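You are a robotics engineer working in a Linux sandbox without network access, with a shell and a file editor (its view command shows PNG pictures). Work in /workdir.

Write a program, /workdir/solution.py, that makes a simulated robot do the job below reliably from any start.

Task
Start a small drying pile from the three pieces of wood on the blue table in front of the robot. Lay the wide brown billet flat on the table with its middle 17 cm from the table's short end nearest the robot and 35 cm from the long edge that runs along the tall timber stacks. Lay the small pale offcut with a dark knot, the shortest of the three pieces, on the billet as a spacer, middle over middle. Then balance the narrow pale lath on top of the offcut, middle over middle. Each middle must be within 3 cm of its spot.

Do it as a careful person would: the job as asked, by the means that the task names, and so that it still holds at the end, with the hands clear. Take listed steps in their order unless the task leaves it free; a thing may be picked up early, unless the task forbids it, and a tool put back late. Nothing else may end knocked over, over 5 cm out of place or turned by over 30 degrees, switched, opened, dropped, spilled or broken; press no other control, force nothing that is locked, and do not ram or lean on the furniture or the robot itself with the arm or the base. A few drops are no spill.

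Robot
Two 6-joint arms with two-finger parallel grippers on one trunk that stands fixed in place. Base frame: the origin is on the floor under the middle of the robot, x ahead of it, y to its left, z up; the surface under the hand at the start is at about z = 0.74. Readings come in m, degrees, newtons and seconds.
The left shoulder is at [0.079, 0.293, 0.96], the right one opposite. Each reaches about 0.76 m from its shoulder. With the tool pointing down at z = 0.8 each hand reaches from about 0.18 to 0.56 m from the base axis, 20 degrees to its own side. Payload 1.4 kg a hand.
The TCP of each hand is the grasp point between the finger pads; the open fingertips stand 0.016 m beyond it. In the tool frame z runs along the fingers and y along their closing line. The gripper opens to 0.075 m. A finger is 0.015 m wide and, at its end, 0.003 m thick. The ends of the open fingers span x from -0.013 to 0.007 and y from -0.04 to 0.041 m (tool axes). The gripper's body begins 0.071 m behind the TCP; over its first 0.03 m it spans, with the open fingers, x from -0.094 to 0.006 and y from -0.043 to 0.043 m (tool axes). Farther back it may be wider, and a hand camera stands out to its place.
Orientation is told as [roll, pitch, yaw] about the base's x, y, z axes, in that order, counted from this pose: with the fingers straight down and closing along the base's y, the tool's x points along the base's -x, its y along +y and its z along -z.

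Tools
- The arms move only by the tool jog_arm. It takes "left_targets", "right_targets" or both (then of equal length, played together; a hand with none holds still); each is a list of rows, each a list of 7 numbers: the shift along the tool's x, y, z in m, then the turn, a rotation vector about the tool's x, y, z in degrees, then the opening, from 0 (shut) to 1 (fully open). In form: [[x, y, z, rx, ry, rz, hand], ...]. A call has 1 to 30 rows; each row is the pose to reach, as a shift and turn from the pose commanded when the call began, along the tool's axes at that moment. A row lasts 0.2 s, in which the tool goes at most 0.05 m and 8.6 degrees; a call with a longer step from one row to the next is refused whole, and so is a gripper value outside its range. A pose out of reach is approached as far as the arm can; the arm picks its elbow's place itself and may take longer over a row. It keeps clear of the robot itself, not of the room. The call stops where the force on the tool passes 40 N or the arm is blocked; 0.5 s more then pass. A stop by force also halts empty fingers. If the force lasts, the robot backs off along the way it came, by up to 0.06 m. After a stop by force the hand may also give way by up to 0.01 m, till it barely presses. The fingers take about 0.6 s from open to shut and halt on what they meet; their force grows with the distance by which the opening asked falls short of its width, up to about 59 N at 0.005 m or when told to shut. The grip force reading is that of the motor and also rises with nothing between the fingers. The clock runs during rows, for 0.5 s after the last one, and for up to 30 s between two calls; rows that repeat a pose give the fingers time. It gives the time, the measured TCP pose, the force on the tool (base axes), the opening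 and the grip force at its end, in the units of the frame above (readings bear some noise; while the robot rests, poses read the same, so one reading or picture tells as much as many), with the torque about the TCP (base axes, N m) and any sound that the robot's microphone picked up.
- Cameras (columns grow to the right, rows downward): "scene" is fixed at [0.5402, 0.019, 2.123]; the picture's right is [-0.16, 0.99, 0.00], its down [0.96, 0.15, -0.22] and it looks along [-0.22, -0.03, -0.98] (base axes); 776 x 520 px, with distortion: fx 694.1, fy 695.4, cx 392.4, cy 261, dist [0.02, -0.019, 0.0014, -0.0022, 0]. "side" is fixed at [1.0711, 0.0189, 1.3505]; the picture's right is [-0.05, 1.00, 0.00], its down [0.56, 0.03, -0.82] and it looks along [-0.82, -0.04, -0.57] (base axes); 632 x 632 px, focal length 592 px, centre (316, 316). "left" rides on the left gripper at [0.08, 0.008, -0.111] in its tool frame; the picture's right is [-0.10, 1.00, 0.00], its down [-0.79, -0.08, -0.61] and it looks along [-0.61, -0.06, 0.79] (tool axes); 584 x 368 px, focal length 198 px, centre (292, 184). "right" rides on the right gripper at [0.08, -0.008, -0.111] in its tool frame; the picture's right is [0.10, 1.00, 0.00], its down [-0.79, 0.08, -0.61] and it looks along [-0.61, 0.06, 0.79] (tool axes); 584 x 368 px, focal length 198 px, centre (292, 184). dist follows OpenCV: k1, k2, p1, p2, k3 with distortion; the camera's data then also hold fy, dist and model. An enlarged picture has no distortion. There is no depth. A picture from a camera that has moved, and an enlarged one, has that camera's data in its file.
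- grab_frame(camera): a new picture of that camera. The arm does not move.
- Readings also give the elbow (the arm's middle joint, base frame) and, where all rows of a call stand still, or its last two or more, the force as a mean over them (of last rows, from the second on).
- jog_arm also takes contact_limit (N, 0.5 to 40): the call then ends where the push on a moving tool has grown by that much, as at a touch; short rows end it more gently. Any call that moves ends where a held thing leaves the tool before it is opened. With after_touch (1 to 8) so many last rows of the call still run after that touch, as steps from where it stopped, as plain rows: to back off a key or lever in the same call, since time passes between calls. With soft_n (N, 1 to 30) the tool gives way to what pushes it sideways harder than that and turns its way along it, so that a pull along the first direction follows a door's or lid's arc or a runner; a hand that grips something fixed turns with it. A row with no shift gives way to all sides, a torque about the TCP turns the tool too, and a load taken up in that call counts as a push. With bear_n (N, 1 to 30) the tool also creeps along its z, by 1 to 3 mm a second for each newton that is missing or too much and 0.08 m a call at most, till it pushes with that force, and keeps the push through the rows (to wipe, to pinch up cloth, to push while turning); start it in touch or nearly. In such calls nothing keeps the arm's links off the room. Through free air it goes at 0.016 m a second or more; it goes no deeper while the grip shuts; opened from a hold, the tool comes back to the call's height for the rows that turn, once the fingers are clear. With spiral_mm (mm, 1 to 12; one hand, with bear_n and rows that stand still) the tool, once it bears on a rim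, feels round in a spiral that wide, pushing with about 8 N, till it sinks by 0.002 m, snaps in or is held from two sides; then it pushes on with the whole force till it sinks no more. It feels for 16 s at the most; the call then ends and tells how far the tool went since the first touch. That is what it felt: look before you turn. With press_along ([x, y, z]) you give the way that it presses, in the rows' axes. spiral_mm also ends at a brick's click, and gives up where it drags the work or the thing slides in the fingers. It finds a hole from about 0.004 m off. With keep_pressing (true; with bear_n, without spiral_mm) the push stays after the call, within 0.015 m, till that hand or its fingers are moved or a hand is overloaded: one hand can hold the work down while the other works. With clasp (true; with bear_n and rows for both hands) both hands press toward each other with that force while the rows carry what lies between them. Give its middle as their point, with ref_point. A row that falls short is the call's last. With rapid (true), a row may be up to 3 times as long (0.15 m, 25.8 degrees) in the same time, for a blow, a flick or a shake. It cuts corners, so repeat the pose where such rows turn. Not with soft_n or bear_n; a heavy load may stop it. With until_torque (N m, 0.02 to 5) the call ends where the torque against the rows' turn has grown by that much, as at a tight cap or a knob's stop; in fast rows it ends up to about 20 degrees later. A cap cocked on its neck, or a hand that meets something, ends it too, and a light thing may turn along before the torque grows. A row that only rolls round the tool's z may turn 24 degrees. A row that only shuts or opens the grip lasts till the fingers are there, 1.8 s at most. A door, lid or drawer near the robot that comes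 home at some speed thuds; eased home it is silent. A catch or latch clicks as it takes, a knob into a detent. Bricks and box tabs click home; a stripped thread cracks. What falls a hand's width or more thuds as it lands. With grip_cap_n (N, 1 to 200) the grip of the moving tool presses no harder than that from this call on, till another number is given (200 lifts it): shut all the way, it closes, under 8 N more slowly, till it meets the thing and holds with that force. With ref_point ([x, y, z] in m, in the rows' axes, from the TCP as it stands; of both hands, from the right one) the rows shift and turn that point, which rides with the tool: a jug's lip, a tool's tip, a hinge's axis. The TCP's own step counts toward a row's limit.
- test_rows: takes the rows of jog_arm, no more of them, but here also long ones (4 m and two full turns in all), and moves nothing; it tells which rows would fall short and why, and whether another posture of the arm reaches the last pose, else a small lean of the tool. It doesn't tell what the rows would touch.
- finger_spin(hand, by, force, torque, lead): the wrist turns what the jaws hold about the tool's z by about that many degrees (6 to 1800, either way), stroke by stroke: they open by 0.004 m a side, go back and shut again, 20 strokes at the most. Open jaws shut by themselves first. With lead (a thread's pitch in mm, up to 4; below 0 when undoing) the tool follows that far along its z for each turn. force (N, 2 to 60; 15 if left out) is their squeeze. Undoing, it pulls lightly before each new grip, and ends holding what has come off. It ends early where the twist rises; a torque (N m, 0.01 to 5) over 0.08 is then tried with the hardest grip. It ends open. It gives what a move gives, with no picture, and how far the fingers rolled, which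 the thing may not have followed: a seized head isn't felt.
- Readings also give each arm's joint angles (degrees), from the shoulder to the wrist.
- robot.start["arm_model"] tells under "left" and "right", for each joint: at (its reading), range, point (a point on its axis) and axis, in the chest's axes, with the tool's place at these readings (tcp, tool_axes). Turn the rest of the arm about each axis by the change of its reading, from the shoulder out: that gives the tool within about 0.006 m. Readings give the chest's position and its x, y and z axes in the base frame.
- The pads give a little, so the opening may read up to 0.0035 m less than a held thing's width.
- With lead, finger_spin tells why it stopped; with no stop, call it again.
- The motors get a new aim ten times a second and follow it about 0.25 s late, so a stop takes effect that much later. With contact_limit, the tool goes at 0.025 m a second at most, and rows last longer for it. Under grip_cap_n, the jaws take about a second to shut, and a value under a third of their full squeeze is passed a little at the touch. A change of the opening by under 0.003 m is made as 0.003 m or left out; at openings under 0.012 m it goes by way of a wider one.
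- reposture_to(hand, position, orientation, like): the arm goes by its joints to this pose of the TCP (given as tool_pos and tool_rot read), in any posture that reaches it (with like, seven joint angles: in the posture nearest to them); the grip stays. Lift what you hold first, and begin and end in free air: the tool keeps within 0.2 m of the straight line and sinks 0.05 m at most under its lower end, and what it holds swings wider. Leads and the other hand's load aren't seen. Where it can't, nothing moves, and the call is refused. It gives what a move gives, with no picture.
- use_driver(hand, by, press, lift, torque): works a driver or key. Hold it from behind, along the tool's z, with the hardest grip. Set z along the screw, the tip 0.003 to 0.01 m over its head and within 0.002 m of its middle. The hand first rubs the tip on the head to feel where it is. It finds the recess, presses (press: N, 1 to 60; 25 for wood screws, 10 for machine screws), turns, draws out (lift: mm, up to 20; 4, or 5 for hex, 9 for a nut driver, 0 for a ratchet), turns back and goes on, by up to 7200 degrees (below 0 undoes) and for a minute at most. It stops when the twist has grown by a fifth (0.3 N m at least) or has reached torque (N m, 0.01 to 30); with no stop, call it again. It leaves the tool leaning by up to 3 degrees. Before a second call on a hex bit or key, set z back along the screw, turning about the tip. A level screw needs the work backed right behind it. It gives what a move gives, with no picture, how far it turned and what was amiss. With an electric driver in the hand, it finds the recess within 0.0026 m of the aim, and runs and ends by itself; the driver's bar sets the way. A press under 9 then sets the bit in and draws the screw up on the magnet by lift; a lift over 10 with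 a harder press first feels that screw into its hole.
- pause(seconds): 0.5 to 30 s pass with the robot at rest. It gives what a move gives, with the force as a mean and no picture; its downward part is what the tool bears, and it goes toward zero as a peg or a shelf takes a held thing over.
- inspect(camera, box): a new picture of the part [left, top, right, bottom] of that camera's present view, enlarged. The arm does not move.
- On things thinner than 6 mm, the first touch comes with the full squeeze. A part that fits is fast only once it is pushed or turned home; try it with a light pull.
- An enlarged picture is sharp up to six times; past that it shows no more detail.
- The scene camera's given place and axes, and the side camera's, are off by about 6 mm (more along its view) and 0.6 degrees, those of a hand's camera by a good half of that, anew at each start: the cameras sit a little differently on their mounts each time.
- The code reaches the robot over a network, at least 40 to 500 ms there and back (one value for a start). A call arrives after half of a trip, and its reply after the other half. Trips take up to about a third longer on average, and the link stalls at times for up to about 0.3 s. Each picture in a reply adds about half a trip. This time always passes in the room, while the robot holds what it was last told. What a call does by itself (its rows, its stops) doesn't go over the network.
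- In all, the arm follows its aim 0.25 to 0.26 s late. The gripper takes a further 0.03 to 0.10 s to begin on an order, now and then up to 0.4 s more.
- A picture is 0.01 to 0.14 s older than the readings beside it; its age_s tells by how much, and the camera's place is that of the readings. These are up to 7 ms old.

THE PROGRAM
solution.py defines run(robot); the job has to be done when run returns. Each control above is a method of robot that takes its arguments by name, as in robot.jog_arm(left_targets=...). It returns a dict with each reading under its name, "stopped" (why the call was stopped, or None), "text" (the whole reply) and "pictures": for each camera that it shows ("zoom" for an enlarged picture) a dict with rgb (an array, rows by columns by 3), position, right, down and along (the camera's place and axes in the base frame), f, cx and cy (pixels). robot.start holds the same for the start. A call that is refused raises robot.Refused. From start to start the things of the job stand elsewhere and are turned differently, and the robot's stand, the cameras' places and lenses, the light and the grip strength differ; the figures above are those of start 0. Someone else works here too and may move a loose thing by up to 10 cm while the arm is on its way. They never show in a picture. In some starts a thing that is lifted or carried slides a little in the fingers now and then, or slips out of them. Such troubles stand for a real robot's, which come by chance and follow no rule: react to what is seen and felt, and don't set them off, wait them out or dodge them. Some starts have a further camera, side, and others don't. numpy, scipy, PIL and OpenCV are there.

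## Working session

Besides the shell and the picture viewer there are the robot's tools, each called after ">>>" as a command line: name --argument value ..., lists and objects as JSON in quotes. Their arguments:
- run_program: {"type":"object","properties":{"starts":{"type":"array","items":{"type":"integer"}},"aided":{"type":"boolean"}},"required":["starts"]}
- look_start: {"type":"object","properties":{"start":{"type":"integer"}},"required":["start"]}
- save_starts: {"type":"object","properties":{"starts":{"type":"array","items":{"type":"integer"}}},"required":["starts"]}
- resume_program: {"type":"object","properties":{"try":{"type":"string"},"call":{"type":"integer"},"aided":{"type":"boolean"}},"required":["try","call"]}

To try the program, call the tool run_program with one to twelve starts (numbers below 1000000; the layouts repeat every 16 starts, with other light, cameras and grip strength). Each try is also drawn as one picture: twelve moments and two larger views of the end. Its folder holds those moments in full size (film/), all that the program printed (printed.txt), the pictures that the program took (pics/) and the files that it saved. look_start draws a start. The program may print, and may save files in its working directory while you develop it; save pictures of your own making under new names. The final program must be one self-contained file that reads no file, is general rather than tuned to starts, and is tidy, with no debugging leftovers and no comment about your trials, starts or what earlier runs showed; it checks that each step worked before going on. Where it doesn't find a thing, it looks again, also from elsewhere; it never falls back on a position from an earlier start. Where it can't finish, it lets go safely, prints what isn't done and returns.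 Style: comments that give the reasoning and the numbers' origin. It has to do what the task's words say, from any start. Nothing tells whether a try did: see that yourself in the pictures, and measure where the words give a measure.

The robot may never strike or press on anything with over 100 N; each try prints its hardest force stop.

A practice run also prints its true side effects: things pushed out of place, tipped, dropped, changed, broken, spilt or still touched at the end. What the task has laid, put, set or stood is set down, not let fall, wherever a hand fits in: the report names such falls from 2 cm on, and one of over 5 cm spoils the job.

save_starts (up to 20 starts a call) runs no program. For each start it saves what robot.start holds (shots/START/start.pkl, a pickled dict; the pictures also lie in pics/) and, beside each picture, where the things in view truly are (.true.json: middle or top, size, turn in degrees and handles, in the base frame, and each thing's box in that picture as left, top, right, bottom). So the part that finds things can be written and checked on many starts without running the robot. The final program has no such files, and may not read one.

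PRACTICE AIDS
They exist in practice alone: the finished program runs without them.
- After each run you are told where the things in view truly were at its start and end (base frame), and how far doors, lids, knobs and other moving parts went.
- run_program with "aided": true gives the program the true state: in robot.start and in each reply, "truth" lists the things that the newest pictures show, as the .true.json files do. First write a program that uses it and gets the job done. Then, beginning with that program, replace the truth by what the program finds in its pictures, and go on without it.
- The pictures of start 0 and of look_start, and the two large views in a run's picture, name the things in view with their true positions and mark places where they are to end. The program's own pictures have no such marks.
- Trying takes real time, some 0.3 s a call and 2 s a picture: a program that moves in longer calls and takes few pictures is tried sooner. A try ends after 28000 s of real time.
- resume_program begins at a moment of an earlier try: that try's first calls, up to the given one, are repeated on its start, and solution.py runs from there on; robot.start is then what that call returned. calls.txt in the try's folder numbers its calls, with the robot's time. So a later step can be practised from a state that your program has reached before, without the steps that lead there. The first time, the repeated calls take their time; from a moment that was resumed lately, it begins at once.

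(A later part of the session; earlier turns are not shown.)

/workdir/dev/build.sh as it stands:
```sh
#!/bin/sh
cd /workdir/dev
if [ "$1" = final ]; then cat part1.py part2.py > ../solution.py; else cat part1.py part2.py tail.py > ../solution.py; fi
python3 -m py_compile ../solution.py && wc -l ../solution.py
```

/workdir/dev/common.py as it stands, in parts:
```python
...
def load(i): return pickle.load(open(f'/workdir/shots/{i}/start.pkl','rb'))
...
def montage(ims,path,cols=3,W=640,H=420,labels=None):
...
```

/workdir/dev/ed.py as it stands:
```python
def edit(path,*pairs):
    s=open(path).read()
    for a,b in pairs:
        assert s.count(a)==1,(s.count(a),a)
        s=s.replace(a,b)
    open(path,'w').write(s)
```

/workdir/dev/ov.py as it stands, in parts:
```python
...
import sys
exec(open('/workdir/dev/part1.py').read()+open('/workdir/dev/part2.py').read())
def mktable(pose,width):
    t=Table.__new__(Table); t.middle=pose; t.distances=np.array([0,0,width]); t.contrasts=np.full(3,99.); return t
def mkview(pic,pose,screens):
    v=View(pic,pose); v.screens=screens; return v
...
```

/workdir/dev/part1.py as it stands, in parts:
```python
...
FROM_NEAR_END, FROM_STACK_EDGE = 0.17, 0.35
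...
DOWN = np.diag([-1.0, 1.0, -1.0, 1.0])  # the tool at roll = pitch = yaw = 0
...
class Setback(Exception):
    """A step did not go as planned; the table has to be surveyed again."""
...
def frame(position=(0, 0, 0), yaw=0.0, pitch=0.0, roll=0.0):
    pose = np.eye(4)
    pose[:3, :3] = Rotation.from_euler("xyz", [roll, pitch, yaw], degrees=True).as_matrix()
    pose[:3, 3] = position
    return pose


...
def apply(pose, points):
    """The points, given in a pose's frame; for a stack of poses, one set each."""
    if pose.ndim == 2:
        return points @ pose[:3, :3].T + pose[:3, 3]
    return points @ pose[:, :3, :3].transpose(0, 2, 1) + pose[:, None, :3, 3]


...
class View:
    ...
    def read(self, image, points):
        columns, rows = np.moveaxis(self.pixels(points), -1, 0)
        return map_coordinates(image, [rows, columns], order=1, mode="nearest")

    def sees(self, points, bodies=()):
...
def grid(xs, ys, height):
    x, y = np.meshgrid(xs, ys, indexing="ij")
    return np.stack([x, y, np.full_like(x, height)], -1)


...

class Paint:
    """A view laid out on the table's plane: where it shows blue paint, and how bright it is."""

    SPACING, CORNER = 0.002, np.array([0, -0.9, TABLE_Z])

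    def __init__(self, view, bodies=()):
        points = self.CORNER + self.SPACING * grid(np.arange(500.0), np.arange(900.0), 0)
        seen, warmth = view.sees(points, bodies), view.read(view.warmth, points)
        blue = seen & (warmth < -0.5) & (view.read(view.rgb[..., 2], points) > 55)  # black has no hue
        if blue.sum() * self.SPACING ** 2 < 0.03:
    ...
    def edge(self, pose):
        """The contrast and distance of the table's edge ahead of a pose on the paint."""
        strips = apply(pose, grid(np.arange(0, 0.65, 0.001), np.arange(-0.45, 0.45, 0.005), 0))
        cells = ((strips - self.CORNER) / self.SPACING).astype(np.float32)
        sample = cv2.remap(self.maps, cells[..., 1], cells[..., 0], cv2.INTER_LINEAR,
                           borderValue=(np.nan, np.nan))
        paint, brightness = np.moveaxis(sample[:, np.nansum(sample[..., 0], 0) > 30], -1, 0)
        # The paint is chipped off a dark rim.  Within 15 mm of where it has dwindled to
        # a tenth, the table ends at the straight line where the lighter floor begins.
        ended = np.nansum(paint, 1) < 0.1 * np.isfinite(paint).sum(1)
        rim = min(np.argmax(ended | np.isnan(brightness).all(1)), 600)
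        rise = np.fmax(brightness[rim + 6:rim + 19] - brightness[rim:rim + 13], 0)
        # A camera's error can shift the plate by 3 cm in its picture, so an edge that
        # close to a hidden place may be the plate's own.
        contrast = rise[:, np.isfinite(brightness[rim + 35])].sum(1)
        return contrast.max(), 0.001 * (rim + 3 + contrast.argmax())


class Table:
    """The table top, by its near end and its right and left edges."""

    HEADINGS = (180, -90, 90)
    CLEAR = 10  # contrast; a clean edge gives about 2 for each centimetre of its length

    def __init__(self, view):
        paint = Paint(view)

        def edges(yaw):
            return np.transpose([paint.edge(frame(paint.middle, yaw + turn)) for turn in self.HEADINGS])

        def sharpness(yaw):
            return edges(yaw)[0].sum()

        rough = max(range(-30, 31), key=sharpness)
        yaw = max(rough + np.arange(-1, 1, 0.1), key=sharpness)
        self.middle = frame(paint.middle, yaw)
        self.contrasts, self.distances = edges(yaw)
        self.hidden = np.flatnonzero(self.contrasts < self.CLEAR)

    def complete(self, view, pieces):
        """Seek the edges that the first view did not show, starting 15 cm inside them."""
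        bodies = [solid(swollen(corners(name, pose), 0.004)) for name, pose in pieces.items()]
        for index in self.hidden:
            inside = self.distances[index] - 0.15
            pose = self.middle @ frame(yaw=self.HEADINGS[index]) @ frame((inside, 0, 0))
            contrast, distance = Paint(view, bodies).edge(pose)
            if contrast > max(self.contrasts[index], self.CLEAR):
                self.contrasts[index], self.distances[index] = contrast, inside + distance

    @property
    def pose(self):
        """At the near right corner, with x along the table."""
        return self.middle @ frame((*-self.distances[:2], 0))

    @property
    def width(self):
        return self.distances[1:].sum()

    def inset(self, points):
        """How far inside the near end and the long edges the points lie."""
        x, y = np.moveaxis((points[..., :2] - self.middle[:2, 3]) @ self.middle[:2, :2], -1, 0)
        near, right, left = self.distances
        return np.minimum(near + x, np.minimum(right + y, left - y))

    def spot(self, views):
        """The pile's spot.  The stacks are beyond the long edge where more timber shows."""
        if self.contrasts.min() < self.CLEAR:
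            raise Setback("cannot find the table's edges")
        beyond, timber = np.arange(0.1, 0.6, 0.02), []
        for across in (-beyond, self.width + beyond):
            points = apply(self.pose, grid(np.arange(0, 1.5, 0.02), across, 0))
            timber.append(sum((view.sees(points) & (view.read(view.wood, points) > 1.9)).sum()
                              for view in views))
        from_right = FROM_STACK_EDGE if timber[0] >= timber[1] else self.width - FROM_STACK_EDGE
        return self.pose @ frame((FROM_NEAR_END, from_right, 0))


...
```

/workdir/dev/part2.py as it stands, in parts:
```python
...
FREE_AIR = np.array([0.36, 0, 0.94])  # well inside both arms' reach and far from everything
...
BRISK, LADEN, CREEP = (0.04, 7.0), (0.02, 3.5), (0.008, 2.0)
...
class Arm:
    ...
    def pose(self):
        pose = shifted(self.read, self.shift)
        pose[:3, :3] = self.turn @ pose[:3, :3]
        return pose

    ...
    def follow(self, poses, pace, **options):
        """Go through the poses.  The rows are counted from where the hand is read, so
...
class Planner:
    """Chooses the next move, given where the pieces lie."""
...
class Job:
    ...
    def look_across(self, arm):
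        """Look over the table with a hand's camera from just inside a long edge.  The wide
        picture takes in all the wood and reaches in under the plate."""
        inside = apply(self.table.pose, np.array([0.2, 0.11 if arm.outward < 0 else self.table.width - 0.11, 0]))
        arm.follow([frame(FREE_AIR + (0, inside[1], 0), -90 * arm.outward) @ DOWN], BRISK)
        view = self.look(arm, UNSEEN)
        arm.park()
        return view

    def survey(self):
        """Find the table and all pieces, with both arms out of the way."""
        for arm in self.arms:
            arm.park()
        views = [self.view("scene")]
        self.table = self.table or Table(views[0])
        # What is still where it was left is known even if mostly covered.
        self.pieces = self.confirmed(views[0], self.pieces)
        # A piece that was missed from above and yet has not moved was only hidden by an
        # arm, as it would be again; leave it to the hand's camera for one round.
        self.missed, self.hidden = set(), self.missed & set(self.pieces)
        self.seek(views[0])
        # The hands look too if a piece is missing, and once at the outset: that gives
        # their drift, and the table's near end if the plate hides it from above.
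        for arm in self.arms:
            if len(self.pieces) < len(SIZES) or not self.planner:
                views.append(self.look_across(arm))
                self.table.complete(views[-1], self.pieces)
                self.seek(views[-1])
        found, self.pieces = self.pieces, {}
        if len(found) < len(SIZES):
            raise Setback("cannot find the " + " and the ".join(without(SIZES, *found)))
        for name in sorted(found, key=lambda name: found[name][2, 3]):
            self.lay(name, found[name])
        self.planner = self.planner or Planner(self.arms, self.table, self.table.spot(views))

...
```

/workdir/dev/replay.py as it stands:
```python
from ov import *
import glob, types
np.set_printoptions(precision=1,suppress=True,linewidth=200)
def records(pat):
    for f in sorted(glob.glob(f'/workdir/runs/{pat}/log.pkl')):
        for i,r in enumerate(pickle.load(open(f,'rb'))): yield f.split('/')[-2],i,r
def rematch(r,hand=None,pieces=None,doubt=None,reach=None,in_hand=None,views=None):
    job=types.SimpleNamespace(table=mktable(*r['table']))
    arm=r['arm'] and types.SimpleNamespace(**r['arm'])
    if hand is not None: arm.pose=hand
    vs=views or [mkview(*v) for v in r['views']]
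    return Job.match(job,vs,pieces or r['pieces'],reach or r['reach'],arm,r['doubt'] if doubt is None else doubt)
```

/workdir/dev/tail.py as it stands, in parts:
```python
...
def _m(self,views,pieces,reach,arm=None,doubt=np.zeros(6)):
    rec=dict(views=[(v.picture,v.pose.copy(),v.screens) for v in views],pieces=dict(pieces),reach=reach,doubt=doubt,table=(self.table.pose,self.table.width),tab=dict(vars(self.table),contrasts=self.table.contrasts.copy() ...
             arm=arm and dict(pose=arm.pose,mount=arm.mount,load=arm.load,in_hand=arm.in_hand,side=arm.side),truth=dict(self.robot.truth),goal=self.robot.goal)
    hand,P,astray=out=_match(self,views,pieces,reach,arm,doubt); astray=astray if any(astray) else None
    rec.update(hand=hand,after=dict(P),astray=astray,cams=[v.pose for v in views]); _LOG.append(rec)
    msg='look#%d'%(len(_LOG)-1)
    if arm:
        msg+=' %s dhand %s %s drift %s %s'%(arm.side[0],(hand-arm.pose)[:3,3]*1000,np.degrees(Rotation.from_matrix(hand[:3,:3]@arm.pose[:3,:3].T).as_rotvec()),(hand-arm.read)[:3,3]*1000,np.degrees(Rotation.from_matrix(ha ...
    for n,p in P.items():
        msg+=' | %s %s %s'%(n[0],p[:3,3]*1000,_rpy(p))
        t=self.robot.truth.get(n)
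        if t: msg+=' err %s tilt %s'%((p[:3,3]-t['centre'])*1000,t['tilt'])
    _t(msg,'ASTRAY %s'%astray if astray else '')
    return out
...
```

```bash
cd /workdir; dev/build.sh; cat dev/t_table4.py; cat dev/common.py
```

```text
1341 ../solution.py
import sys,time
from replay import *
from multiprocessing import Pool
def one(f):
    run=f.split('/')[-2]; k=int(run.split('start')[1]); L=pickle.load(open(f,'rb'))
    r=[r for r in L if 'dist' in r['views'][-1][0] or r['views'][-1][0]['position'][2]>1.6]
    r=[x for x in r if not x['arm'] and x['views'][0][0]['position'][2]>1.6 and len(x['after'])==3][0]; tr=r['truth']
    off=np.mean([r['after'][n][:3,3]-tr[n]['centre'] for n in tr],0) if tr else np.nan
    g=np.array(truth(k%16)['far table top']['top']); t=time.time()
    tb=Table(mkview(*r['views'][0])); s=(tb.pose@frame((.17,.35,0)))[:3,3]
    return '%s L%d %.1fs %.1f %.3f %s c%s near %.3f'%(run,k%16,time.time()-t,yaw_of(tb.pose),tb.width,((s-g-off)[:2]*1000).round(),tb.contrasts.round().astype(int),tb.pose[0,3])
if __name__=='__main__':
    seen=set(); fs=[]
    for f in sorted(glob.glob('/workdir/runs/*/log.pkl')):
        run=f.split('/')[-2]; k=int(run.split('start')[1])
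        if k in seen or int(run[:3])<int(sys.argv[1]): continue
        seen.add(k); fs.append(f)
    for l in Pool(4).imap(one,fs): print(l)
import pickle, json, glob, cv2, numpy as np
def load(i): return pickle.load(open(f'/workdir/shots/{i}/start.pkl','rb'))
def truth(i):
    T={}
    for f in glob.glob(f'/workdir/shots/{i}/pics/*.true.json'):
        for t in json.load(open(f))['things']: T[t['name']]=t
    return T
def KD(p):
    return np.array([[p['f'],0,p['cx']],[0,p.get('fy',p['f']),p['cy']],[0,0,1.]]), np.array(p.get('dist',np.zeros(5)),float)
def proj(p,X):
    K,D=KD(p); R=np.array([p['right'],p['down'],p['along']])
    Y=(np.asarray(X,float).reshape(-1,3)-p['position'])@R.T
    return cv2.projectPoints(Y,np.zeros(3),np.zeros(3),K,D)[0].reshape(-1,2)
def ray(p,uv):
    K,D=KD(p); R=np.array([p['right'],p['down'],p['along']])
    n=cv2.undistortPoints(np.array(uv,float).reshape(-1,1,2),K,D).reshape(-1,2)
    return np.c_[n,np.ones(len(n))]@R
def tri(obs):
    A=np.zeros((3,3));b=np.zeros(3)
    for p,uv in obs:
        d=ray(p,uv)[0];d/=np.linalg.norm(d);M=np.eye(3)-np.outer(d,d);A+=M;b+=M@p['position']
    return np.linalg.solve(A,b)
def ortho(p,z,x0=0,x1=1.1,y0=-0.7,y1=0.6,res=0.002):
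    xs=np.arange(x0,x1,res);ys=np.arange(y0,y1,res)
    X,Y=np.meshgrid(xs,ys,indexing='ij')
    uv=proj(p,np.c_[X.ravel(),Y.ravel(),np.full(X.size,z)]).reshape(*X.shape,2).astype(np.float32)
    return cv2.remap(p['rgb'],uv[...,0],uv[...,1],cv2.INTER_LINEAR)
def montage(ims,path,cols=3,W=640,H=420,labels=None):
    out=[]
    for i,im in enumerate(ims):
        h,w=im.shape[:2]; sc=min(W/w,H/h)
        im=cv2.resize(im,None,fx=sc,fy=sc,interpolation=cv2.INTER_AREA); o=np.zeros((H,W,3),np.uint8); o[:im.shape[0],:im.shape[1]]=im[:H,:W]
        if labels: cv2.putText(o,str(labels[i]),(5,18),0,0.6,(255,255,0),2)
        out.append(o)
    while len(out)%cols: out.append(out[0]*0)
    cv2.imwrite(path,np.vstack([np.hstack(out[r:r+cols]) for r in range(0,len(out),cols)])[...,::-1])
```

View /workdir/runs/021_start16012/pics/004_scene.png

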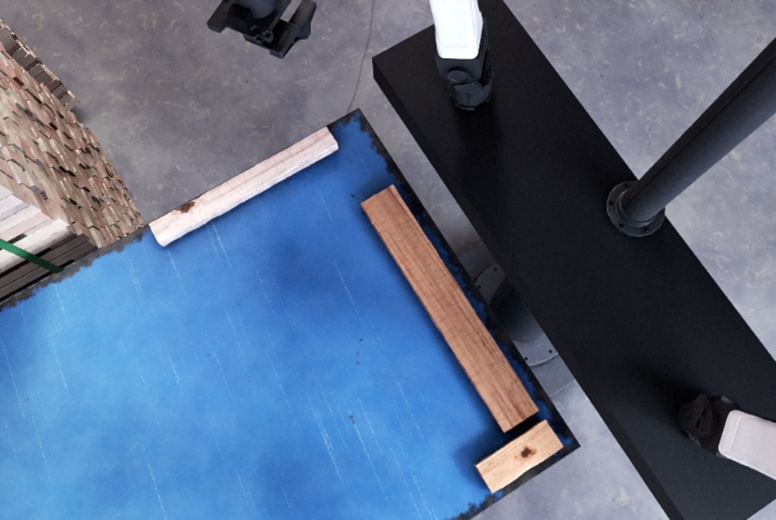

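```bash
cd /workdir/dev; cat replay.py; time python3 t_table4.py 15
```

```text
from ov import *
import glob, types
np.set_printoptions(precision=1,suppress=True,linewidth=200)
def records(pat):
    for f in sorted(glob.glob(f'/workdir/runs/{pat}/log.pkl')):
        for i,r in enumerate(pickle.load(open(f,'rb'))): yield f.split('/')[-2],i,r
def rematch(r,hand=None,pieces=None,doubt=None,reach=None,in_hand=None,views=None):
    job=types.SimpleNamespace(table=mktable(*r['table']))
    arm=r['arm'] and types.SimpleNamespace(**r['arm'])
    if hand is not None: arm.pose=hand
    vs=views or [mkview(*v) for v in r['views']]
    return Job.match(job,vs,pieces or r['pieces'],reach or r['reach'],arm,r['doubt'] if doubt is None else doubt)
015_start13000 L8 28.0s 0.4 0.680 [nan nan] c[112  53  98] near 0.197
015_start13001 L9 26.6s -0.0 0.680 [nan nan] c[ 0 75 80] near 0.159
015_start13002 L10 22.8s -0.3 0.689 [nan nan] c[43 75 25] near 0.295
015_start13003 L11 27.5s -0.3 0.678 [nan nan] c[102  77  72] near 0.188
015_start13004 L12 24.8s -0.0 0.682 [nan nan] c[145 102  68] near 0.205
015_start13005 L13 20.4s -0.0 0.682 [nan nan] c[101  48  53] near 0.259
015_start13006 L14 19.9s 0.3 0.683 [nan nan] c[229 126  66] near 0.212
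015_start13007 L15 24.8s -0.2 0.683 [nan nan] c[65 48 93] near 0.205
016_start14000 L0 21.3s 0.7 0.681 [1. 6.] c[35 59 77] near 0.202
016_start14001 L1 19.3s -0.0 0.686 [5. 4.] c[  0  75 111] near 0.155
016_start14002 L2 19.9s 0.2 0.677 [2. 9.] c[134  87  94] near 0.204
016_start14003 L3 14.9s 0.2 0.683 [1. 6.] c[36 38 71] near 0.192
016_start14004 L4 37.0s -0.3 0.680 [2. 7.] c[90 59 68] near 0.246
016_start14005 L5 37.7s 0.5 0.689 [-1.  2.] c[88 76 52] near 0.238
016_start14006 L6 34.9s -0.0 0.680 [3. 8.] c[137  55  75] near 0.203
016_start14007 L7 36.2s -0.0 0.678 [ 2. 10.] c[114  60  48] near 0.191
016_start14008 L8 49.0s -0.0 0.684 [-0.  5.] c[113 108  88] near 0.197
016_start14009 L9 52.3s -0.0 0.686 [ 32. 200.] c[47 17 56] near 0.161
019_start15000 L8 68.7s -0.0 0.684 [4. 5.] c[130  55  79] near 0.209
019_start15001 L9 51.4s 0.2 0.676 [5. 9.] c[ 75  51 101] near 0.175
019_start15002 L10 24.9s -0.0 0.676 [-1. 10.] c[46 70 39] near 0.289
019_start15003 L11 26.3s 0.3 0.676 [4. 8.] c[65 65 72] near 0.207
019_start15004 L12 23.4s -0.0 0.680 [3. 5.] c[127  81  69] near 0.201
020_start16000 L0 11.2s -0.7 0.679 [4. 8.] c[63 52 25] near 0.206
020_start16001 L1 14.9s -0.3 0.682 [3. 7.] c[177  49  60] near 0.167
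020_start16002 L2 14.5s 0.2 0.688 [-3.  3.] c[80 72 55] near 0.205
020_start16003 L3 15.2s -0.2 0.684 [1. 4.] c[43 63 49] near 0.193
020_start16004 L4 15.0s 0.6 0.687 [0. 3.] c[85 57 68] near 0.247
020_start16009 L9 17.0s 0.9 0.678 [7. 9.] c[  0  79 110] near 0.160
020_start16017 L1 18.3s 0.2 0.684 [6. 5.] c[  0  64 109] near 0.157
020_start16025 L9 17.3s -0.3 0.677 [8. 9.] c[ 0 93 77] near 0.150
020_start16033 L1 17.9s 0.9 0.686 [8. 3.] c[  0  59 106] near 0.166
020_start16041 L9 16.7s -0.2 0.686 [8. 4.] c[  0  67 126] near 0.159
021_start16005 L5 18.1s 1.0 0.683 [3. 5.] c[85 76 62] near 0.258
021_start16006 L6 19.0s -1.1 0.685 [1. 3.] c[124  58  89] near 0.193
021_start16007 L7 14.3s 0.3 0.693 [ 1. -4.] c[120  84  98] near 0.191
021_start16008 L8 21.1s -0.2 0.683 [1. 6.] c[110  62  89] near 0.197
021_start16010 L10 17.1s 0.4 0.681 [1. 7.] c[129  82  37] near 0.313
021_start16011 L11 14.5s -0.0 0.682 [-0.  6.] c[147  70  37] near 0.201
021_start16012 L12 15.4s -0.0 0.690 [ 1. -1.] c[142  23  11] near 0.199
021_start16013 L13 16.4s -0.5 0.671 [ 1. 15.] c[122  61  85] near 0.238
021_start16049 L1 15.5s -0.0 0.680 [3. 9.] c[196  55  54] near 0.163
021_start16057 L9 14.7s -0.0 0.686 [10.  4.] c[ 0 90 87] near 0.158
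real	4m28.925s
user	5m14.377s
sys	3m21.752s
```

```bash
cd /workdir/dev; cat > t_long.py <<'E'
import sys,os
os.environ['OMP_NUM_THREADS']='1'; os.environ['OPENBLAS_NUM_THREADS']='1'
from replay import *
for f in sorted(glob.glob(f'/workdir/runs/{sys.argv[1]}/log.pkl')):
    run=f.split('/')[-2]; k=int(run.split('start')[1]); L=pickle.load(open(f,'rb'))
    r0=[r for r in L if len(r['after'])==3][0]
    out='%s L%d c%s'%(run,k%16,r0['tab']['contrasts'].round())
    for r in [r for r in L if r['arm']][:2]:
        v=mkview(r['views'][0][0],r['cams'][0],r['views'][0][2]); t=Table.__new__(Table); vars(t).update(r0['tab']); t.distances=t.distances.copy(); t.contrasts=np.array([99,0,0.]); t.hidden=[1,2]
        t.complete(v,r['after']); out+=' | %s c%s d%s'%(r['arm']['side'][0],t.contrasts[1:].round(),(1000*(t.distances-r0['tab']['distances'])[1:]).round())
    print(out)
E
time python3 t_long.py '02[01]*'; nproc
```

```text
020_start14001 L1 c[  0.  76. 101.] | l c[ 0. 47.] d[ 0. -2.] | r c[0. 0.] d[0. 0.]
020_start14009 L9 c[  0.  73. 106.] | l c[ 0. 46.] d[0. 3.] | r c[0. 0.] d[0. 0.]
020_start16000 L0 c[63. 52. 25.] | l c[ 0. 21.] d[0. 1.] | r c[0. 0.] d[0. 0.]
020_start16001 L1 c[177.  49.  60.] | l c[ 0. 51.] d[0. 1.] | r c[0. 0.] d[0. 0.]
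020_start16002 L2 c[80. 72. 55.] | l c[ 0. 51.] d[0. 0.] | r c[0. 0.] d[0. 0.]
020_start16003 L3 c[43. 63. 49.] | l c[ 0. 29.] d[0. 0.] | r c[0. 0.] d[0. 0.]
020_start16004 L4 c[85. 57. 68.] | l c[ 0. 45.] d[0. 0.] | r c[0. 0.] d[0. 0.]
020_start16009 L9 c[  0.  79. 110.] | l c[ 0. 47.] d[0. 2.] | r c[0. 0.] d[0. 0.]
020_start16017 L1 c[  0.  64. 109.] | l c[ 0. 46.] d[0. 0.] | r c[0. 0.] d[0. 0.]
020_start16025 L9 c[ 0. 93. 77.] | l c[ 0. 48.] d[0. 2.] | r c[0. 0.] d[0. 0.]
020_start16033 L1 c[  0.  59. 106.] | l c[ 0. 45.] d[0. 0.] | r c[0. 0.] d[0. 0.]
020_start16041 L9 c[  0.  67. 126.] | l c[ 0. 50.] d[0. 1.] | r c[0. 0.] d[0. 0.]
021_start16005 L5 c[85. 76. 62.] | l c[0. 0.] d[0. 0.] | r c[0. 0.] d[0. 0.]
021_start16006 L6 c[124.  58.  89.] | l c[0. 0.] d[0. 0.] | r c[0. 0.] d[0. 0.]
021_start16007 L7 c[120.  84.  98.] | l c[0. 0.] d[0. 0.] | r c[19.  0.] d[-8.  0.]
021_start16008 L8 c[110.  62.  89.] | l c[11.  0.] d[-3.  0.] | r c[0. 0.] d[0. 0.]
021_start16010 L10 c[129.  82.  37.] | l c[0. 0.] d[0. 0.] | r c[0. 0.] d[0. 0.]
021_start16011 L11 c[147.  70.  37.] | l c[0. 0.] d[0. 0.] | r c[0. 0.] d[0. 0.]
021_start16012 L12 c[142.  23.  11.] | l c[0. 0.] d[0. 0.] | r c[0. 0.] d[0. 0.]
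021_start16013 L13 c[122.  61.  85.] | l c[0. 0.] d[0. 0.] | r c[0. 0.] d[0. 0.]
021_start16017 L1 c[  0.  64. 109.] | l c[ 0. 26.] d[0. 0.] | r c[0. 0.] d[0. 0.]
021_start16025 L9 c[ 0. 93. 77.] | l c[0. 0.] d[0. 0.] | r c[0. 0.] d[0. 0.]
021_start16049 L1 c[196.  55.  54.] | l c[ 0. 24.] d[0. 0.] | r c[0. 0.] d[0. 0.]
021_start16057 L9 c[ 0. 90. 87.] | l c[0. 0.] d[0. 0.] | r c[0. 0.] d[0. 0.]
2
real	3m27.967s
user	2m10.005s
sys	1m17.832s
```

```bash
cd /workdir/dev; export OMP_NUM_THREADS=1; python3 - <<'E'
from replay import *
for run in ['016_start14009','019_start14009','020_start14009']:
    L=pickle.load(open(f'/workdir/runs/{run}/log.pkl','rb'))
    r=[x for x in L if not x['arm'] and x['views'][0][0]['position'][2]>1.6 and len(x['after'])==3][0]; tr=r['truth']
    print(run,[len(x['views']) for x in L[:3]],len(r['views'][0][2]),[(r['after'][n][:3,3]-tr[n]['centre'])*1000 for n in tr], r['views'][0][1][:3,3]*1000,r['views'][0][0]['position'])
    tb=Table(mkview(*r['views'][0])); print(tb.contrasts,tb.pose[:3,3]*1000,tb.width)
E
```

```text
016_start14009 [1, 1, 1] 15 [array([ 5.9, -4.3,  0. ]), array([ -79.4, -603.2,    0.5]), array([ 9. , -0.4, -0. ])] [1524.8 -543.9 1794.5] [ 1.5 -0.5  1.8]
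[46.9 17.1 56.5] [ 161. -433.  740.] 0.6859999999999999
019_start14009 [1, 1, 2] 15 [array([-23.4,  -2.8,  -0. ]), array([-22.8,  -4.4,   0.5]), array([-25. ,  -1.8,   0. ])] [ 375.4 -151.2 2131.1] [ 0.4 -0.2  2.1]
[  0.   74.6 105.8] [ 145.2 -423.6  740. ] 0.677
020_start14009 [1, 1, 2] 15 [array([-23.4,  -2.8,  -0. ]), array([-22.8,  -4.4,   0.5]), array([-25. ,  -1.8,   0. ])] [ 375.4 -151.2 2131.1] [ 0.4 -0.2  2.1]
[  0.   73.5 105.7] [ 145.2 -423.6  740. ] 0.677
```

```bash
cd /workdir/dev; cat ed.py; python3 - <<'E'
from ed import edit
edit('part1.py',
('''    HEADINGS = (180, -90, 90)
''','''    HEADINGS = {"near": 180, "right": -90, "left": 90}
'''),
('''            return np.transpose([paint.edge(frame(paint.middle, yaw + turn)) for turn in self.HEADINGS])

        def sharpness(yaw):
            return edges(yaw)[0].sum()
''','''            return {side: paint.edge(frame(paint.middle, yaw + turn))
                    for side, turn in self.HEADINGS.items()}

        def sharpness(yaw):
            return sum(edge.contrast for edge in edges(yaw).values())
'''),
('''        self.middle = frame(paint.middle, yaw)
        self.contrasts, self.distances = edges(yaw)
        self.hidden = np.flatnonzero(self.contrasts < self.CLEAR)
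''','''        self.middle, self.edges = frame(paint.middle, yaw), edges(yaw)
        self.hidden = [side for side in self.edges if not self.shows(side)]

    def shows(self, side):
        return self.edges[side].contrast > self.CLEAR
'''),
('''        for index in self.hidden:
            inside = self.distances[index] - 0.15
            pose = self.middle @ frame(yaw=self.HEADINGS[index]) @ frame((inside, 0, 0))
            contrast, distance = Paint(view, bodies).edge(pose)
            if contrast > max(self.contrasts[index], self.CLEAR):
                self.contrasts[index], self.distances[index] = contrast, inside + distance
''','''        for side in self.hidden:
            inside = self.edges[side].distance - 0.15
            pose = self.middle @ frame(yaw=self.HEADINGS[side]) @ frame((inside, 0, 0))
            edge = Paint(view, bodies).edge(pose)
            if edge.contrast > max(self.edges[side].contrast, self.CLEAR):
                self.edges[side] = Rim(edge.contrast, inside + edge.distance)
'''),
('''        return self.middle @ frame((*-self.distances[:2], 0))
''','''        return self.middle @ frame((-self.edges["near"].distance, -self.edges["right"].distance, 0))
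'''),
('''        return self.distances[1:].sum()
''','''        return self.edges["right"].distance + self.edges["left"].distance
'''),
('''        near, right, left = self.distances
''','''        near, right, left = (edge.distance for edge in self.edges.values())
'''),
('''        if self.contrasts.min() < self.CLEAR:
            raise Setback("cannot find the table's edges")
        beyond, timber = np.arange(0.1, 0.6, 0.02), []
        for across in (-beyond, self.width + beyond):
            points = apply(self.pose, grid(np.arange(0, 1.5, 0.02), across, 0))
            timber.append(sum((view.sees(points) & (view.read(view.wood, points) > 1.9)).sum()
                              for view in views))
        from_right = FROM_STACK_EDGE if timber[0] >= timber[1] else self.width - FROM_STACK_EDGE
''','''        beyond, timber = np.arange(0.1, 0.6, 0.02), {}
        for side, across in (("right", -beyond), ("left", self.width + beyond)):
            points = apply(self.pose, grid(np.arange(0, 1.5, 0.02), across, 0))
            timber[side] = sum((view.sees(points) & (view.read(view.wood, points) > 1.9)).sum()
                               for view in views)
        stacks = max(timber, key=timber.get)
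        if not (self.shows("near") and self.shows(stacks)):
            raise Setback("cannot find the table's edges")
        from_right = FROM_STACK_EDGE if stacks == "right" else self.width - FROM_STACK_EDGE
'''),
('''class Paint:
''','''Rim = namedtuple("Rim", "contrast distance")


class Paint:
'''),
('''        return contrast.max(), 0.001 * (rim + 3 + contrast.argmax())
''','''        return Rim(contrast.max(), 0.001 * (rim + 3 + contrast.argmax()))
'''),
)
edit('part2.py',
('''        """Look over the table with a hand's camera from just inside a long edge.  The wide
        picture takes in all the wood and reaches in under the plate."""
        inside = apply(self.table.pose, np.array([0.2, 0.11 if arm.outward < 0 else self.table.width - 0.11, 0]))
        arm.follow([frame(FREE_AIR + (0, inside[1], 0), -90 * arm.outward) @ DOWN], BRISK)
''','''        """Look over the table with a hand's camera, from 11 cm inside its long edge.

        The picture is wide.  Facing across the table it takes in all the wood and
        reaches in under the plate; facing along the table it shows that long edge.
        """
        across = 0.11 if arm.side == "right" else self.table.width - 0.11
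        place = FREE_AIR + (0, 1, 0) * apply(self.table.pose, np.array([FROM_NEAR_END, across, 0]))
        yaw = -90 * arm.outward if self.table.shows(arm.side) else 0
        arm.follow([frame(place, yaw) @ DOWN], BRISK)
'''))
edit('tail.py',("tab=dict(vars(self.table),contrasts=self.table.contrasts.copy(),distances=self.table.distances.copy())","tab=dict(middle=self.table.middle,edges={k:tuple(v) for k,v in self.table.edges.items()})"))
edit('ov.py',("t.distances=np.array([0,0,width]); t.contrasts=np.full(3,99.); return t","t.edges=dict(near=Rim(99,0),right=Rim(99,0),left=Rim(99,width)); return t"))
E
cat > hide.py <<'E'

# ---- practice: pretend that both long edges were hidden from above
_ti=Table.__init__
def _ti2(self,view):
    _ti(self,view); self.true=dict(self.edges)
    for s in ('right','left'): self.edges[s]=Rim(0,self.edges[s].distance-0.02)
    self.hidden=[s for s in self.edges if not self.shows(s)]
Table.__init__=_ti2
def _os(self,p):
    print({s:(round(e.contrast),round(1000*(e.distance-self.table.true[s].distance))) for s,e in self.table.edges.items()}); return []
Planner.open_steps=_os
E
cat part1.py part2.py tail.py hide.py > ../solution.py; python3 -m py_compile ../solution.py
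```

```text
def edit(path,*pairs):
    s=open(path).read()
    for a,b in pairs:
        assert s.count(a)==1,(s.count(a),a)
        s=s.replace(a,b)
    open(path,'w').write(s)
```

>>> run_program --starts '[16012,16000,16009,16005,16010,16013,16007,16003]' --aided true

```text
start 16012: the program ran to its end; ended at 89 s after 29 calls; force stops 0; side effects: none; picture: runs/022_start16012/film.png
truly, at the start (base frame, m): wide wooden billet middle [0.261, -0.041, 0.749], turned 180.0 degrees; far table top top [0.37, -0.08, 0.74], turned 90.0 degrees; wooden offcut middle [0.294, 0.219, 0.751], turned 90.0 degrees; short pale lath middle [0.444, -0.393, 0.751], turned 90.0 degrees
truly, at the end (base frame, m): wide wooden billet middle [0.261, -0.041, 0.749], turned 180.0 degrees; far table top top [0.37, -0.08, 0.74], turned 90.0 degrees; wooden offcut middle [0.294, 0.219, 0.751], turned 90.0 degrees; short pale lath middle [0.444, -0.393, 0.751], turned 90.0 degrees
Setback: cannot find the table's edges.
Setback: cannot find the table's edges.
Setback: cannot find the table's edges.
Not done: the billet and the offcut and the lath not laid.
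clock 88.9

start 16000: the program ran to its end; ended at 36 s after 11 calls; force stops 0; side effects: none; picture: runs/022_start16000/film.png
truly, at the start (base frame, m): wide wooden billet middle [0.228, 0.066, 0.749], turned -180.0 degrees; far table top top [0.37, -0.03, 0.74], turned 90.0 degrees; wooden offcut middle [0.412, 0.29, 0.751], turned 90.0 degrees; short pale lath middle [0.44, -0.293, 0.751], turned 90.0 degrees
truly, at the end (base frame, m): wide wooden billet middle [0.228, 0.066, 0.749], turned -180.0 degrees; far table top top [0.37, -0.03, 0.74], turned 90.0 degrees; wooden offcut middle [0.412, 0.29, 0.751], turned 90.0 degrees; short pale lath middle [0.44, -0.293, 0.751], turned 90.0 degrees
{'near': (63, 0), 'right': (18, -3), 'left': (0, -20)}
The pile stands.
clock 36.2

start 16009: the program ran to its end; ended at 48 s after 11 calls; force stops 0; side effects: none; picture: runs/022_start16009/film.png
truly, at the start (base frame, m): wide wooden billet middle [0.186, -0.086, 0.749], turned 180.0 degrees; far table top top [0.32, -0.08, 0.74], turned 90.0 degrees; wooden offcut middle [0.332, 0.193, 0.751], turned 90.0 degrees; short pale lath middle [0.346, -0.366, 0.751], turned 90.0 degrees
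truly, at the end (base frame, m): wide wooden billet middle [0.186, -0.086, 0.749], turned 180.0 degrees; far table top top [0.32, -0.08, 0.74], turned 90.0 degrees; wooden offcut middle [0.332, 0.193, 0.751], turned 90.0 degrees; short pale lath middle [0.346, -0.366, 0.751], turned 90.0 degrees
{'near': (20, 0), 'right': (11, -3), 'left': (30, 2)}
The pile stands.
clock 48.2

start 16005: the program ran to its end; ended at 38 s after 11 calls; force stops 0; side effects: none; picture: runs/022_start16005/film.png
truly, at the start (base frame, m): wide wooden billet middle [0.368, -0.003, 0.749], turned 180.0 degrees; far table top top [0.42, -0.08, 0.74], turned 90.0 degrees; wooden offcut middle [0.478, 0.229, 0.751], turned 90.0 degrees; short pale lath middle [0.527, -0.365, 0.751], turned 90.0 degrees
truly, at the end (base frame, m): wide wooden billet middle [0.368, -0.003, 0.749], turned 180.0 degrees; far table top top [0.42, -0.08, 0.74], turned 90.0 degrees; wooden offcut middle [0.478, 0.229, 0.751], turned 90.0 degrees; short pale lath middle [0.527, -0.365, 0.751], turned 90.0 degrees
{'near': (85, 0), 'right': (46, 0), 'left': (13, 0)}
The pile stands.
clock 37.5

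start 16010: the program ran to its end; ended at 39 s after 11 calls; force stops 0; side effects: none; picture: runs/022_start16010/film.png
truly, at the start (base frame, m): wide wooden billet middle [0.34, 0.1, 0.749], turned 180.0 degrees; far table top top [0.47, 0.02, 0.74], turned 90.0 degrees; wooden offcut middle [0.463, 0.282, 0.751], turned 90.0 degrees; short pale lath middle [0.609, -0.277, 0.751], turned 90.0 degrees
truly, at the end (base frame, m): wide wooden billet middle [0.34, 0.1, 0.749], turned 180.0 degrees; far table top top [0.47, 0.02, 0.74], turned 90.0 degrees; wooden offcut middle [0.463, 0.282, 0.751], turned 90.0 degrees; short pale lath middle [0.609, -0.277, 0.751], turned 90.0 degrees
{'near': (129, 0), 'right': (34, -1), 'left': (11, 1)}
The pile stands.
clock 39.2

start 16013: the program ran to its end; ended at 44 s after 11 calls; force stops 0; side effects: none; picture: runs/022_start16013/film.png
truly, at the start (base frame, m): wide wooden billet middle [0.317, -0.018, 0.749], turned 180.0 degrees; far table top top [0.42, -0.03, 0.74], turned 90.0 degrees; wooden offcut middle [0.425, 0.264, 0.751], turned 90.0 degrees; short pale lath middle [0.569, -0.161, 0.751], turned 90.0 degrees
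truly, at the end (base frame, m): wide wooden billet middle [0.317, -0.018, 0.749], turned 180.0 degrees; far table top top [0.42, -0.03, 0.74], turned 90.0 degrees; wooden offcut middle [0.425, 0.264, 0.751], turned 90.0 degrees; short pale lath middle [0.569, -0.161, 0.751], turned 90.0 degrees
{'near': (122, 0), 'right': (16, 1), 'left': (30, 4)}
The pile stands.
clock 43.7

start 16007: the program ran to its end; ended at 40 s after 11 calls; force stops 0; side effects: none; picture: runs/022_start16007/film.png
truly, at the start (base frame, m): wide wooden billet middle [0.268, -0.035, 0.749], turned 180.0 degrees; far table top top [0.37, -0.08, 0.74], turned 90.0 degrees; wooden offcut middle [0.347, 0.237, 0.751], turned 90.0 degrees; short pale lath middle [0.515, -0.356, 0.751], turned 90.0 degrees
truly, at the end (base frame, m): wide wooden billet middle [0.268, -0.035, 0.749], turned 180.0 degrees; far table top top [0.37, -0.08, 0.74], turned 90.0 degrees; wooden offcut middle [0.347, 0.237, 0.751], turned 90.0 degrees; short pale lath middle [0.515, -0.356, 0.751], turned 90.0 degrees
{'near': (120, 0), 'right': (12, -15), 'left': (0, -20)}
The pile stands.
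clock 39.7

start 16003: the program ran to its end; ended at 41 s after 11 calls; force stops 0; side effects: none; picture: runs/022_start16003/film.png
truly, at the start (base frame, m): wide wooden billet middle [0.235, -0.136, 0.749], turned 180.0 degrees; far table top top [0.37, -0.13, 0.74], turned 90.0 degrees; wooden offcut middle [0.261, 0.174, 0.751], turned 90.0 degrees; short pale lath middle [0.467, -0.302, 0.751], turned 90.0 degrees
truly, at the end (base frame, m): wide wooden billet middle [0.235, -0.136, 0.749], turned 180.0 degrees; far table top top [0.37, -0.13, 0.74], turned 90.0 degrees; wooden offcut middle [0.261, 0.174, 0.751], turned 90.0 degrees; short pale lath middle [0.467, -0.302, 0.751], turned 90.0 degrees
{'near': (43, 0), 'right': (31, -4), 'left': (21, -1)}
The pile stands.
clock 40.7
```

```bash
cd /workdir/dev; export OMP_NUM_THREADS=1; python3 - <<'E'
from replay import *
ims=[];labs=[]
for run in ['022_start16012','022_start16007','022_start16000']:
    L=pickle.load(open(f'/workdir/runs/{run}/log.pkl','rb'))
    for r in [r for r in L if r['arm']][:2]:
        ims.append(r['views'][0][0]['rgb']); labs.append(run[4:]+r['arm']['side'][0])
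montage(ims,'/workdir/pics/o.png',cols=2,W=730,H=460,labels=labs)
E
```

```text
(no output)
```

View /workdir/pics/o.png

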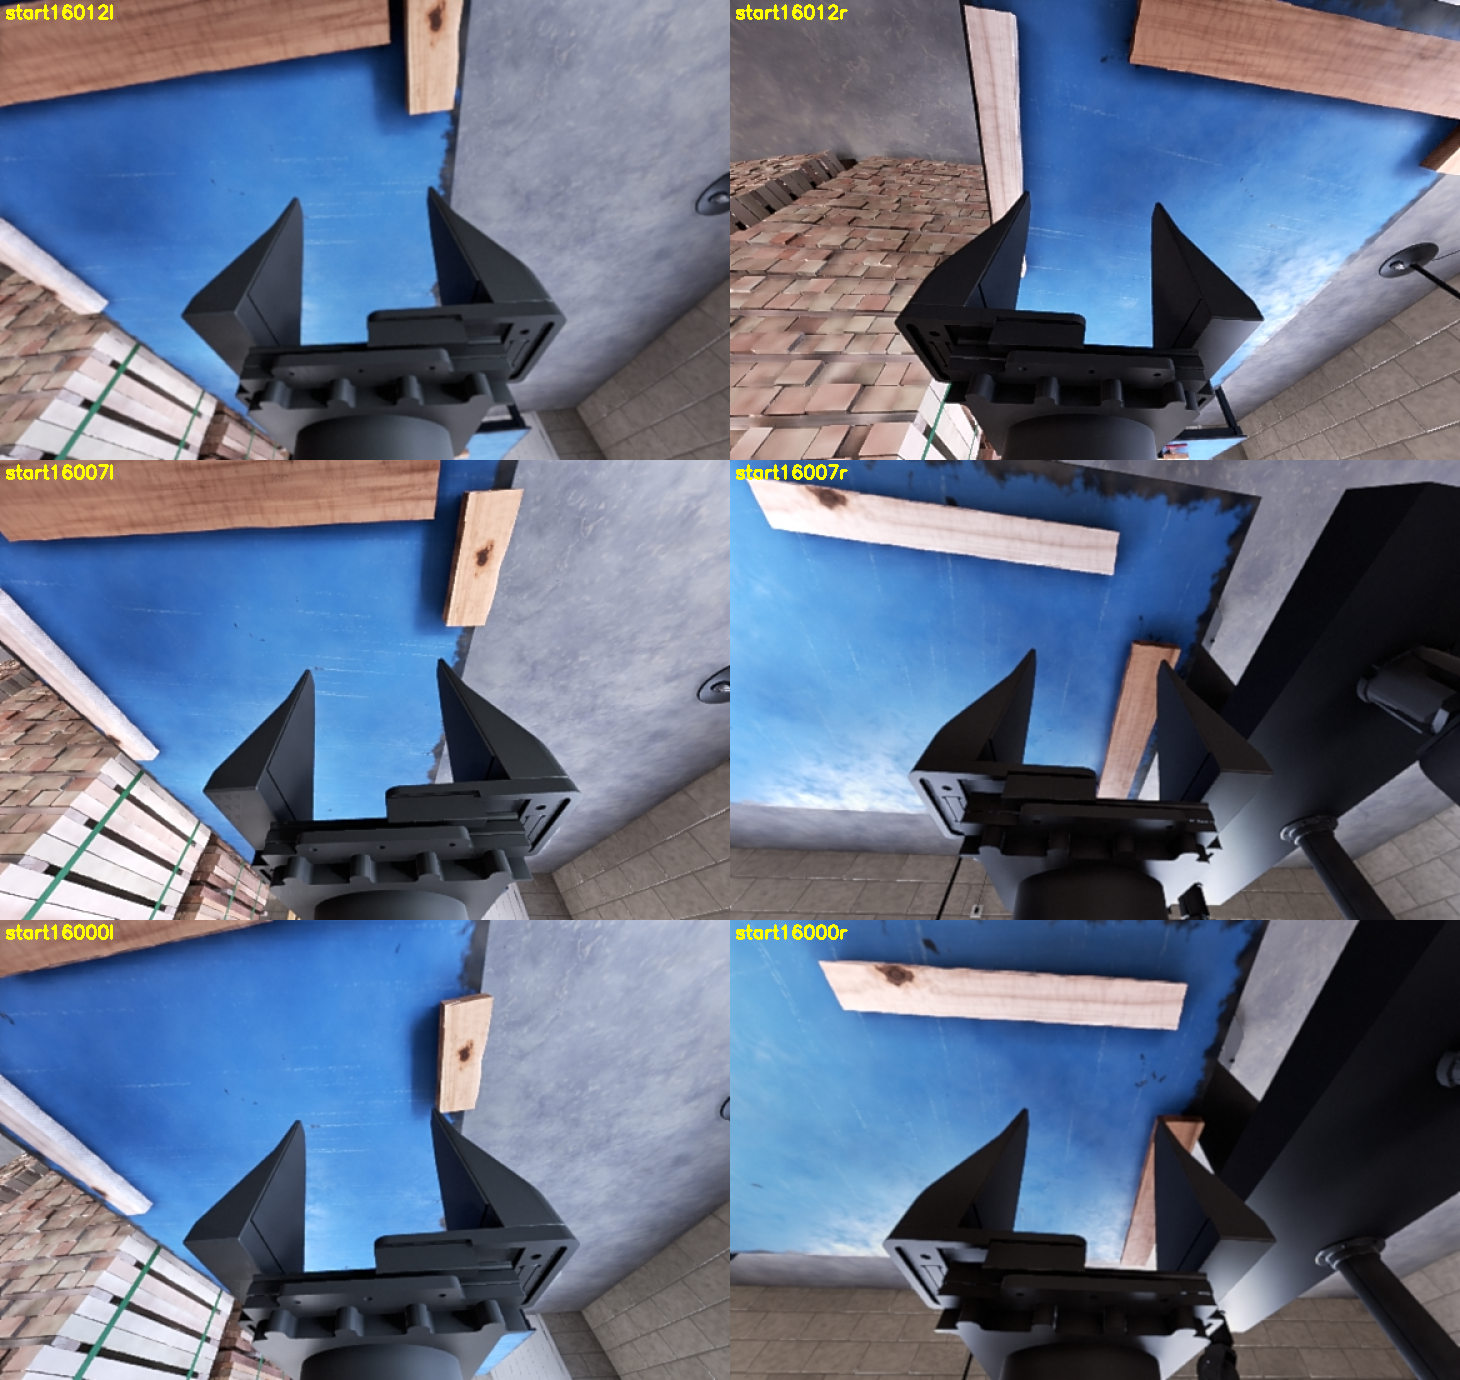

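```bash
cd /workdir/dev; python3 - <<'E'
from ed import edit
edit('part1.py',
('''        self.hidden = [side for side in self.edges if not self.shows(side)]
''','''        self.hidden = {side for side in self.edges if not self.shows(side)}
'''),
('''    def complete(self, view, pieces):
        """Seek the edges that the first view did not show, starting 15 cm inside them."""
''','''    def complete(self, view, pieces, *sides):
        """Seek those of the edges that the first view did not show, from 15 cm inside them."""
'''),
('''        for side in self.hidden:
''','''        for side in self.hidden.intersection(sides):
'''))
edit('part2.py',
('''        """Look over the table with a hand's camera, from 11 cm inside its long edge.

        The picture is wide.  Facing across the table it takes in all the wood and
        reaches in under the plate; facing along the table it shows that long edge.
        """
        across = 0.11 if arm.side == "right" else self.table.width - 0.11
        place = FREE_AIR + (0, 1, 0) * apply(self.table.pose, np.array([FROM_NEAR_END, across, 0]))
        yaw = -90 * arm.outward if self.table.shows(arm.side) else 0
        arm.follow([frame(place, yaw) @ DOWN], BRISK)
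''','''        """Look over the table with a hand's camera, from the long edge on its side.

        Facing across from 11 cm inside, the wide picture takes in all the wood and
        reaches in under the plate.  If that edge is still to be found, face along it.
        """
        inside, yaw = (0.11, -90 * arm.outward) if self.table.shows(arm.side) else (0, 0)
        across = inside if arm.side == "right" else self.table.width - inside
        y = apply(self.table.pose, np.array([FROM_NEAR_END, across, 0]))[1]
        arm.follow([frame(FREE_AIR + (0, y, 0), yaw) @ DOWN], BRISK)
'''),
('self.table.complete(views[-1], self.pieces)','self.table.complete(views[-1], self.pieces, "near", arm.side)'))
edit('hide.py',("self.hidden=[s for s in self.edges if not self.shows(s)]","self.hidden={s for s in self.edges if not self.shows(s)}"))
E
cat part1.py part2.py tail.py hide.py > ../solution.py; python3 -m py_compile ../solution.py
```

```text
(no output)
```

>>> run_program --starts '[16012,16000,16009,16007,16003,16011]' --aided true

```text
start 16012: the program ran to its end; ended at 30 s after 11 calls; force stops 0; side effects: none; picture: runs/023_start16012/film.png
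truly, at the start (base frame, m): wide wooden billet middle [0.261, -0.041, 0.749], turned 180.0 degrees; far table top top [0.37, -0.08, 0.74], turned 90.0 degrees; wooden offcut middle [0.294, 0.219, 0.751], turned 90.0 degrees; short pale lath middle [0.444, -0.393, 0.751], turned 90.0 degrees
truly, at the end (base frame, m): wide wooden billet middle [0.261, -0.041, 0.749], turned 180.0 degrees; far table top top [0.37, -0.08, 0.74], turned 90.0 degrees; wooden offcut middle [0.294, 0.219, 0.751], turned 90.0 degrees; short pale lath middle [0.444, -0.393, 0.751], turned 90.0 degrees
{'near': (142, 0), 'right': (110, -6), 'left': (48, 0)}
The pile stands.
clock 29.7

start 16000: the program ran to its end; ended at 28 s after 11 calls; force stops 0; side effects: none; picture: runs/023_start16000/film.png
truly, at the start (base frame, m): wide wooden billet middle [0.228, 0.066, 0.749], turned -180.0 degrees; far table top top [0.37, -0.03, 0.74], turned 90.0 degrees; wooden offcut middle [0.412, 0.29, 0.751], turned 90.0 degrees; short pale lath middle [0.44, -0.293, 0.751], turned 90.0 degrees
truly, at the end (base frame, m): wide wooden billet middle [0.228, 0.066, 0.749], turned -180.0 degrees; far table top top [0.37, -0.03, 0.74], turned 90.0 degrees; wooden offcut middle [0.412, 0.29, 0.751], turned 90.0 degrees; short pale lath middle [0.44, -0.293, 0.751], turned 90.0 degrees
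{'near': (63, 0), 'right': (54, 0), 'left': (31, 3)}
The pile stands.
clock 28.1

start 16009: the program ran to its end; ended at 63 s after 20 calls; force stops 0; side effects: none; picture: runs/023_start16009/film.png
truly, at the start (base frame, m): wide wooden billet middle [0.186, -0.086, 0.749], turned 180.0 degrees; far table top top [0.32, -0.08, 0.74], turned 90.0 degrees; wooden offcut middle [0.332, 0.193, 0.751], turned 90.0 degrees; short pale lath middle [0.346, -0.366, 0.751], turned 90.0 degrees
truly, at the end (base frame, m): wide wooden billet middle [0.186, -0.086, 0.749], turned 180.0 degrees; far table top top [0.32, -0.08, 0.74], turned 90.0 degrees; wooden offcut middle [0.332, 0.193, 0.751], turned 90.0 degrees; short pale lath middle [0.346, -0.366, 0.751], turned 90.0 degrees
Setback: cannot find the table's edges.
{'near': (39, -1), 'right': (74, 1), 'left': (37, 2)}
The pile stands.
clock 62.5

start 16007: the program ran to its end; ended at 32 s after 11 calls; force stops 0; side effects: none; picture: runs/023_start16007/film.png
truly, at the start (base frame, m): wide wooden billet middle [0.268, -0.035, 0.749], turned 180.0 degrees; far table top top [0.37, -0.08, 0.74], turned 90.0 degrees; wooden offcut middle [0.347, 0.237, 0.751], turned 90.0 degrees; short pale lath middle [0.515, -0.356, 0.751], turned 90.0 degrees
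truly, at the end (base frame, m): wide wooden billet middle [0.268, -0.035, 0.749], turned 180.0 degrees; far table top top [0.37, -0.08, 0.74], turned 90.0 degrees; wooden offcut middle [0.347, 0.237, 0.751], turned 90.0 degrees; short pale lath middle [0.515, -0.356, 0.751], turned 90.0 degrees
{'near': (120, 0), 'right': (66, -9), 'left': (42, 1)}
The pile stands.
clock 31.7

start 16003: the program ran to its end; ended at 31 s after 11 calls; force stops 0; side effects: none; picture: runs/023_start16003/film.png
truly, at the start (base frame, m): wide wooden billet middle [0.235, -0.136, 0.749], turned 180.0 degrees; far table top top [0.37, -0.13, 0.74], turned 90.0 degrees; wooden offcut middle [0.261, 0.174, 0.751], turned 90.0 degrees; short pale lath middle [0.467, -0.302, 0.751], turned 90.0 degrees
truly, at the end (base frame, m): wide wooden billet middle [0.235, -0.136, 0.749], turned 180.0 degrees; far table top top [0.37, -0.13, 0.74], turned 90.0 degrees; wooden offcut middle [0.261, 0.174, 0.751], turned 90.0 degrees; short pale lath middle [0.467, -0.302, 0.751], turned 90.0 degrees
{'near': (43, 0), 'right': (55, -2), 'left': (59, 1)}
The pile stands.
clock 31.0

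start 16011: the program ran to its end; ended at 34 s after 11 calls; force stops 0; side effects: none; picture: runs/023_start16011/film.png
truly, at the start (base frame, m): wide wooden billet middle [0.241, 0.027, 0.749], turned 180.0 degrees; far table top top [0.37, -0.08, 0.74], turned 90.0 degrees; wooden offcut middle [0.456, 0.238, 0.751], turned 90.0 degrees; short pale lath middle [0.505, -0.358, 0.751], turned 90.0 degrees
truly, at the end (base frame, m): wide wooden billet middle [0.241, 0.027, 0.749], turned 180.0 degrees; far table top top [0.37, -0.08, 0.74], turned 90.0 degrees; wooden offcut middle [0.456, 0.238, 0.751], turned 90.0 degrees; short pale lath middle [0.505, -0.358, 0.751], turned 90.0 degrees
{'near': (147, 0), 'right': (55, 2), 'left': (36, 0)}
The pile stands.
clock 33.7
```

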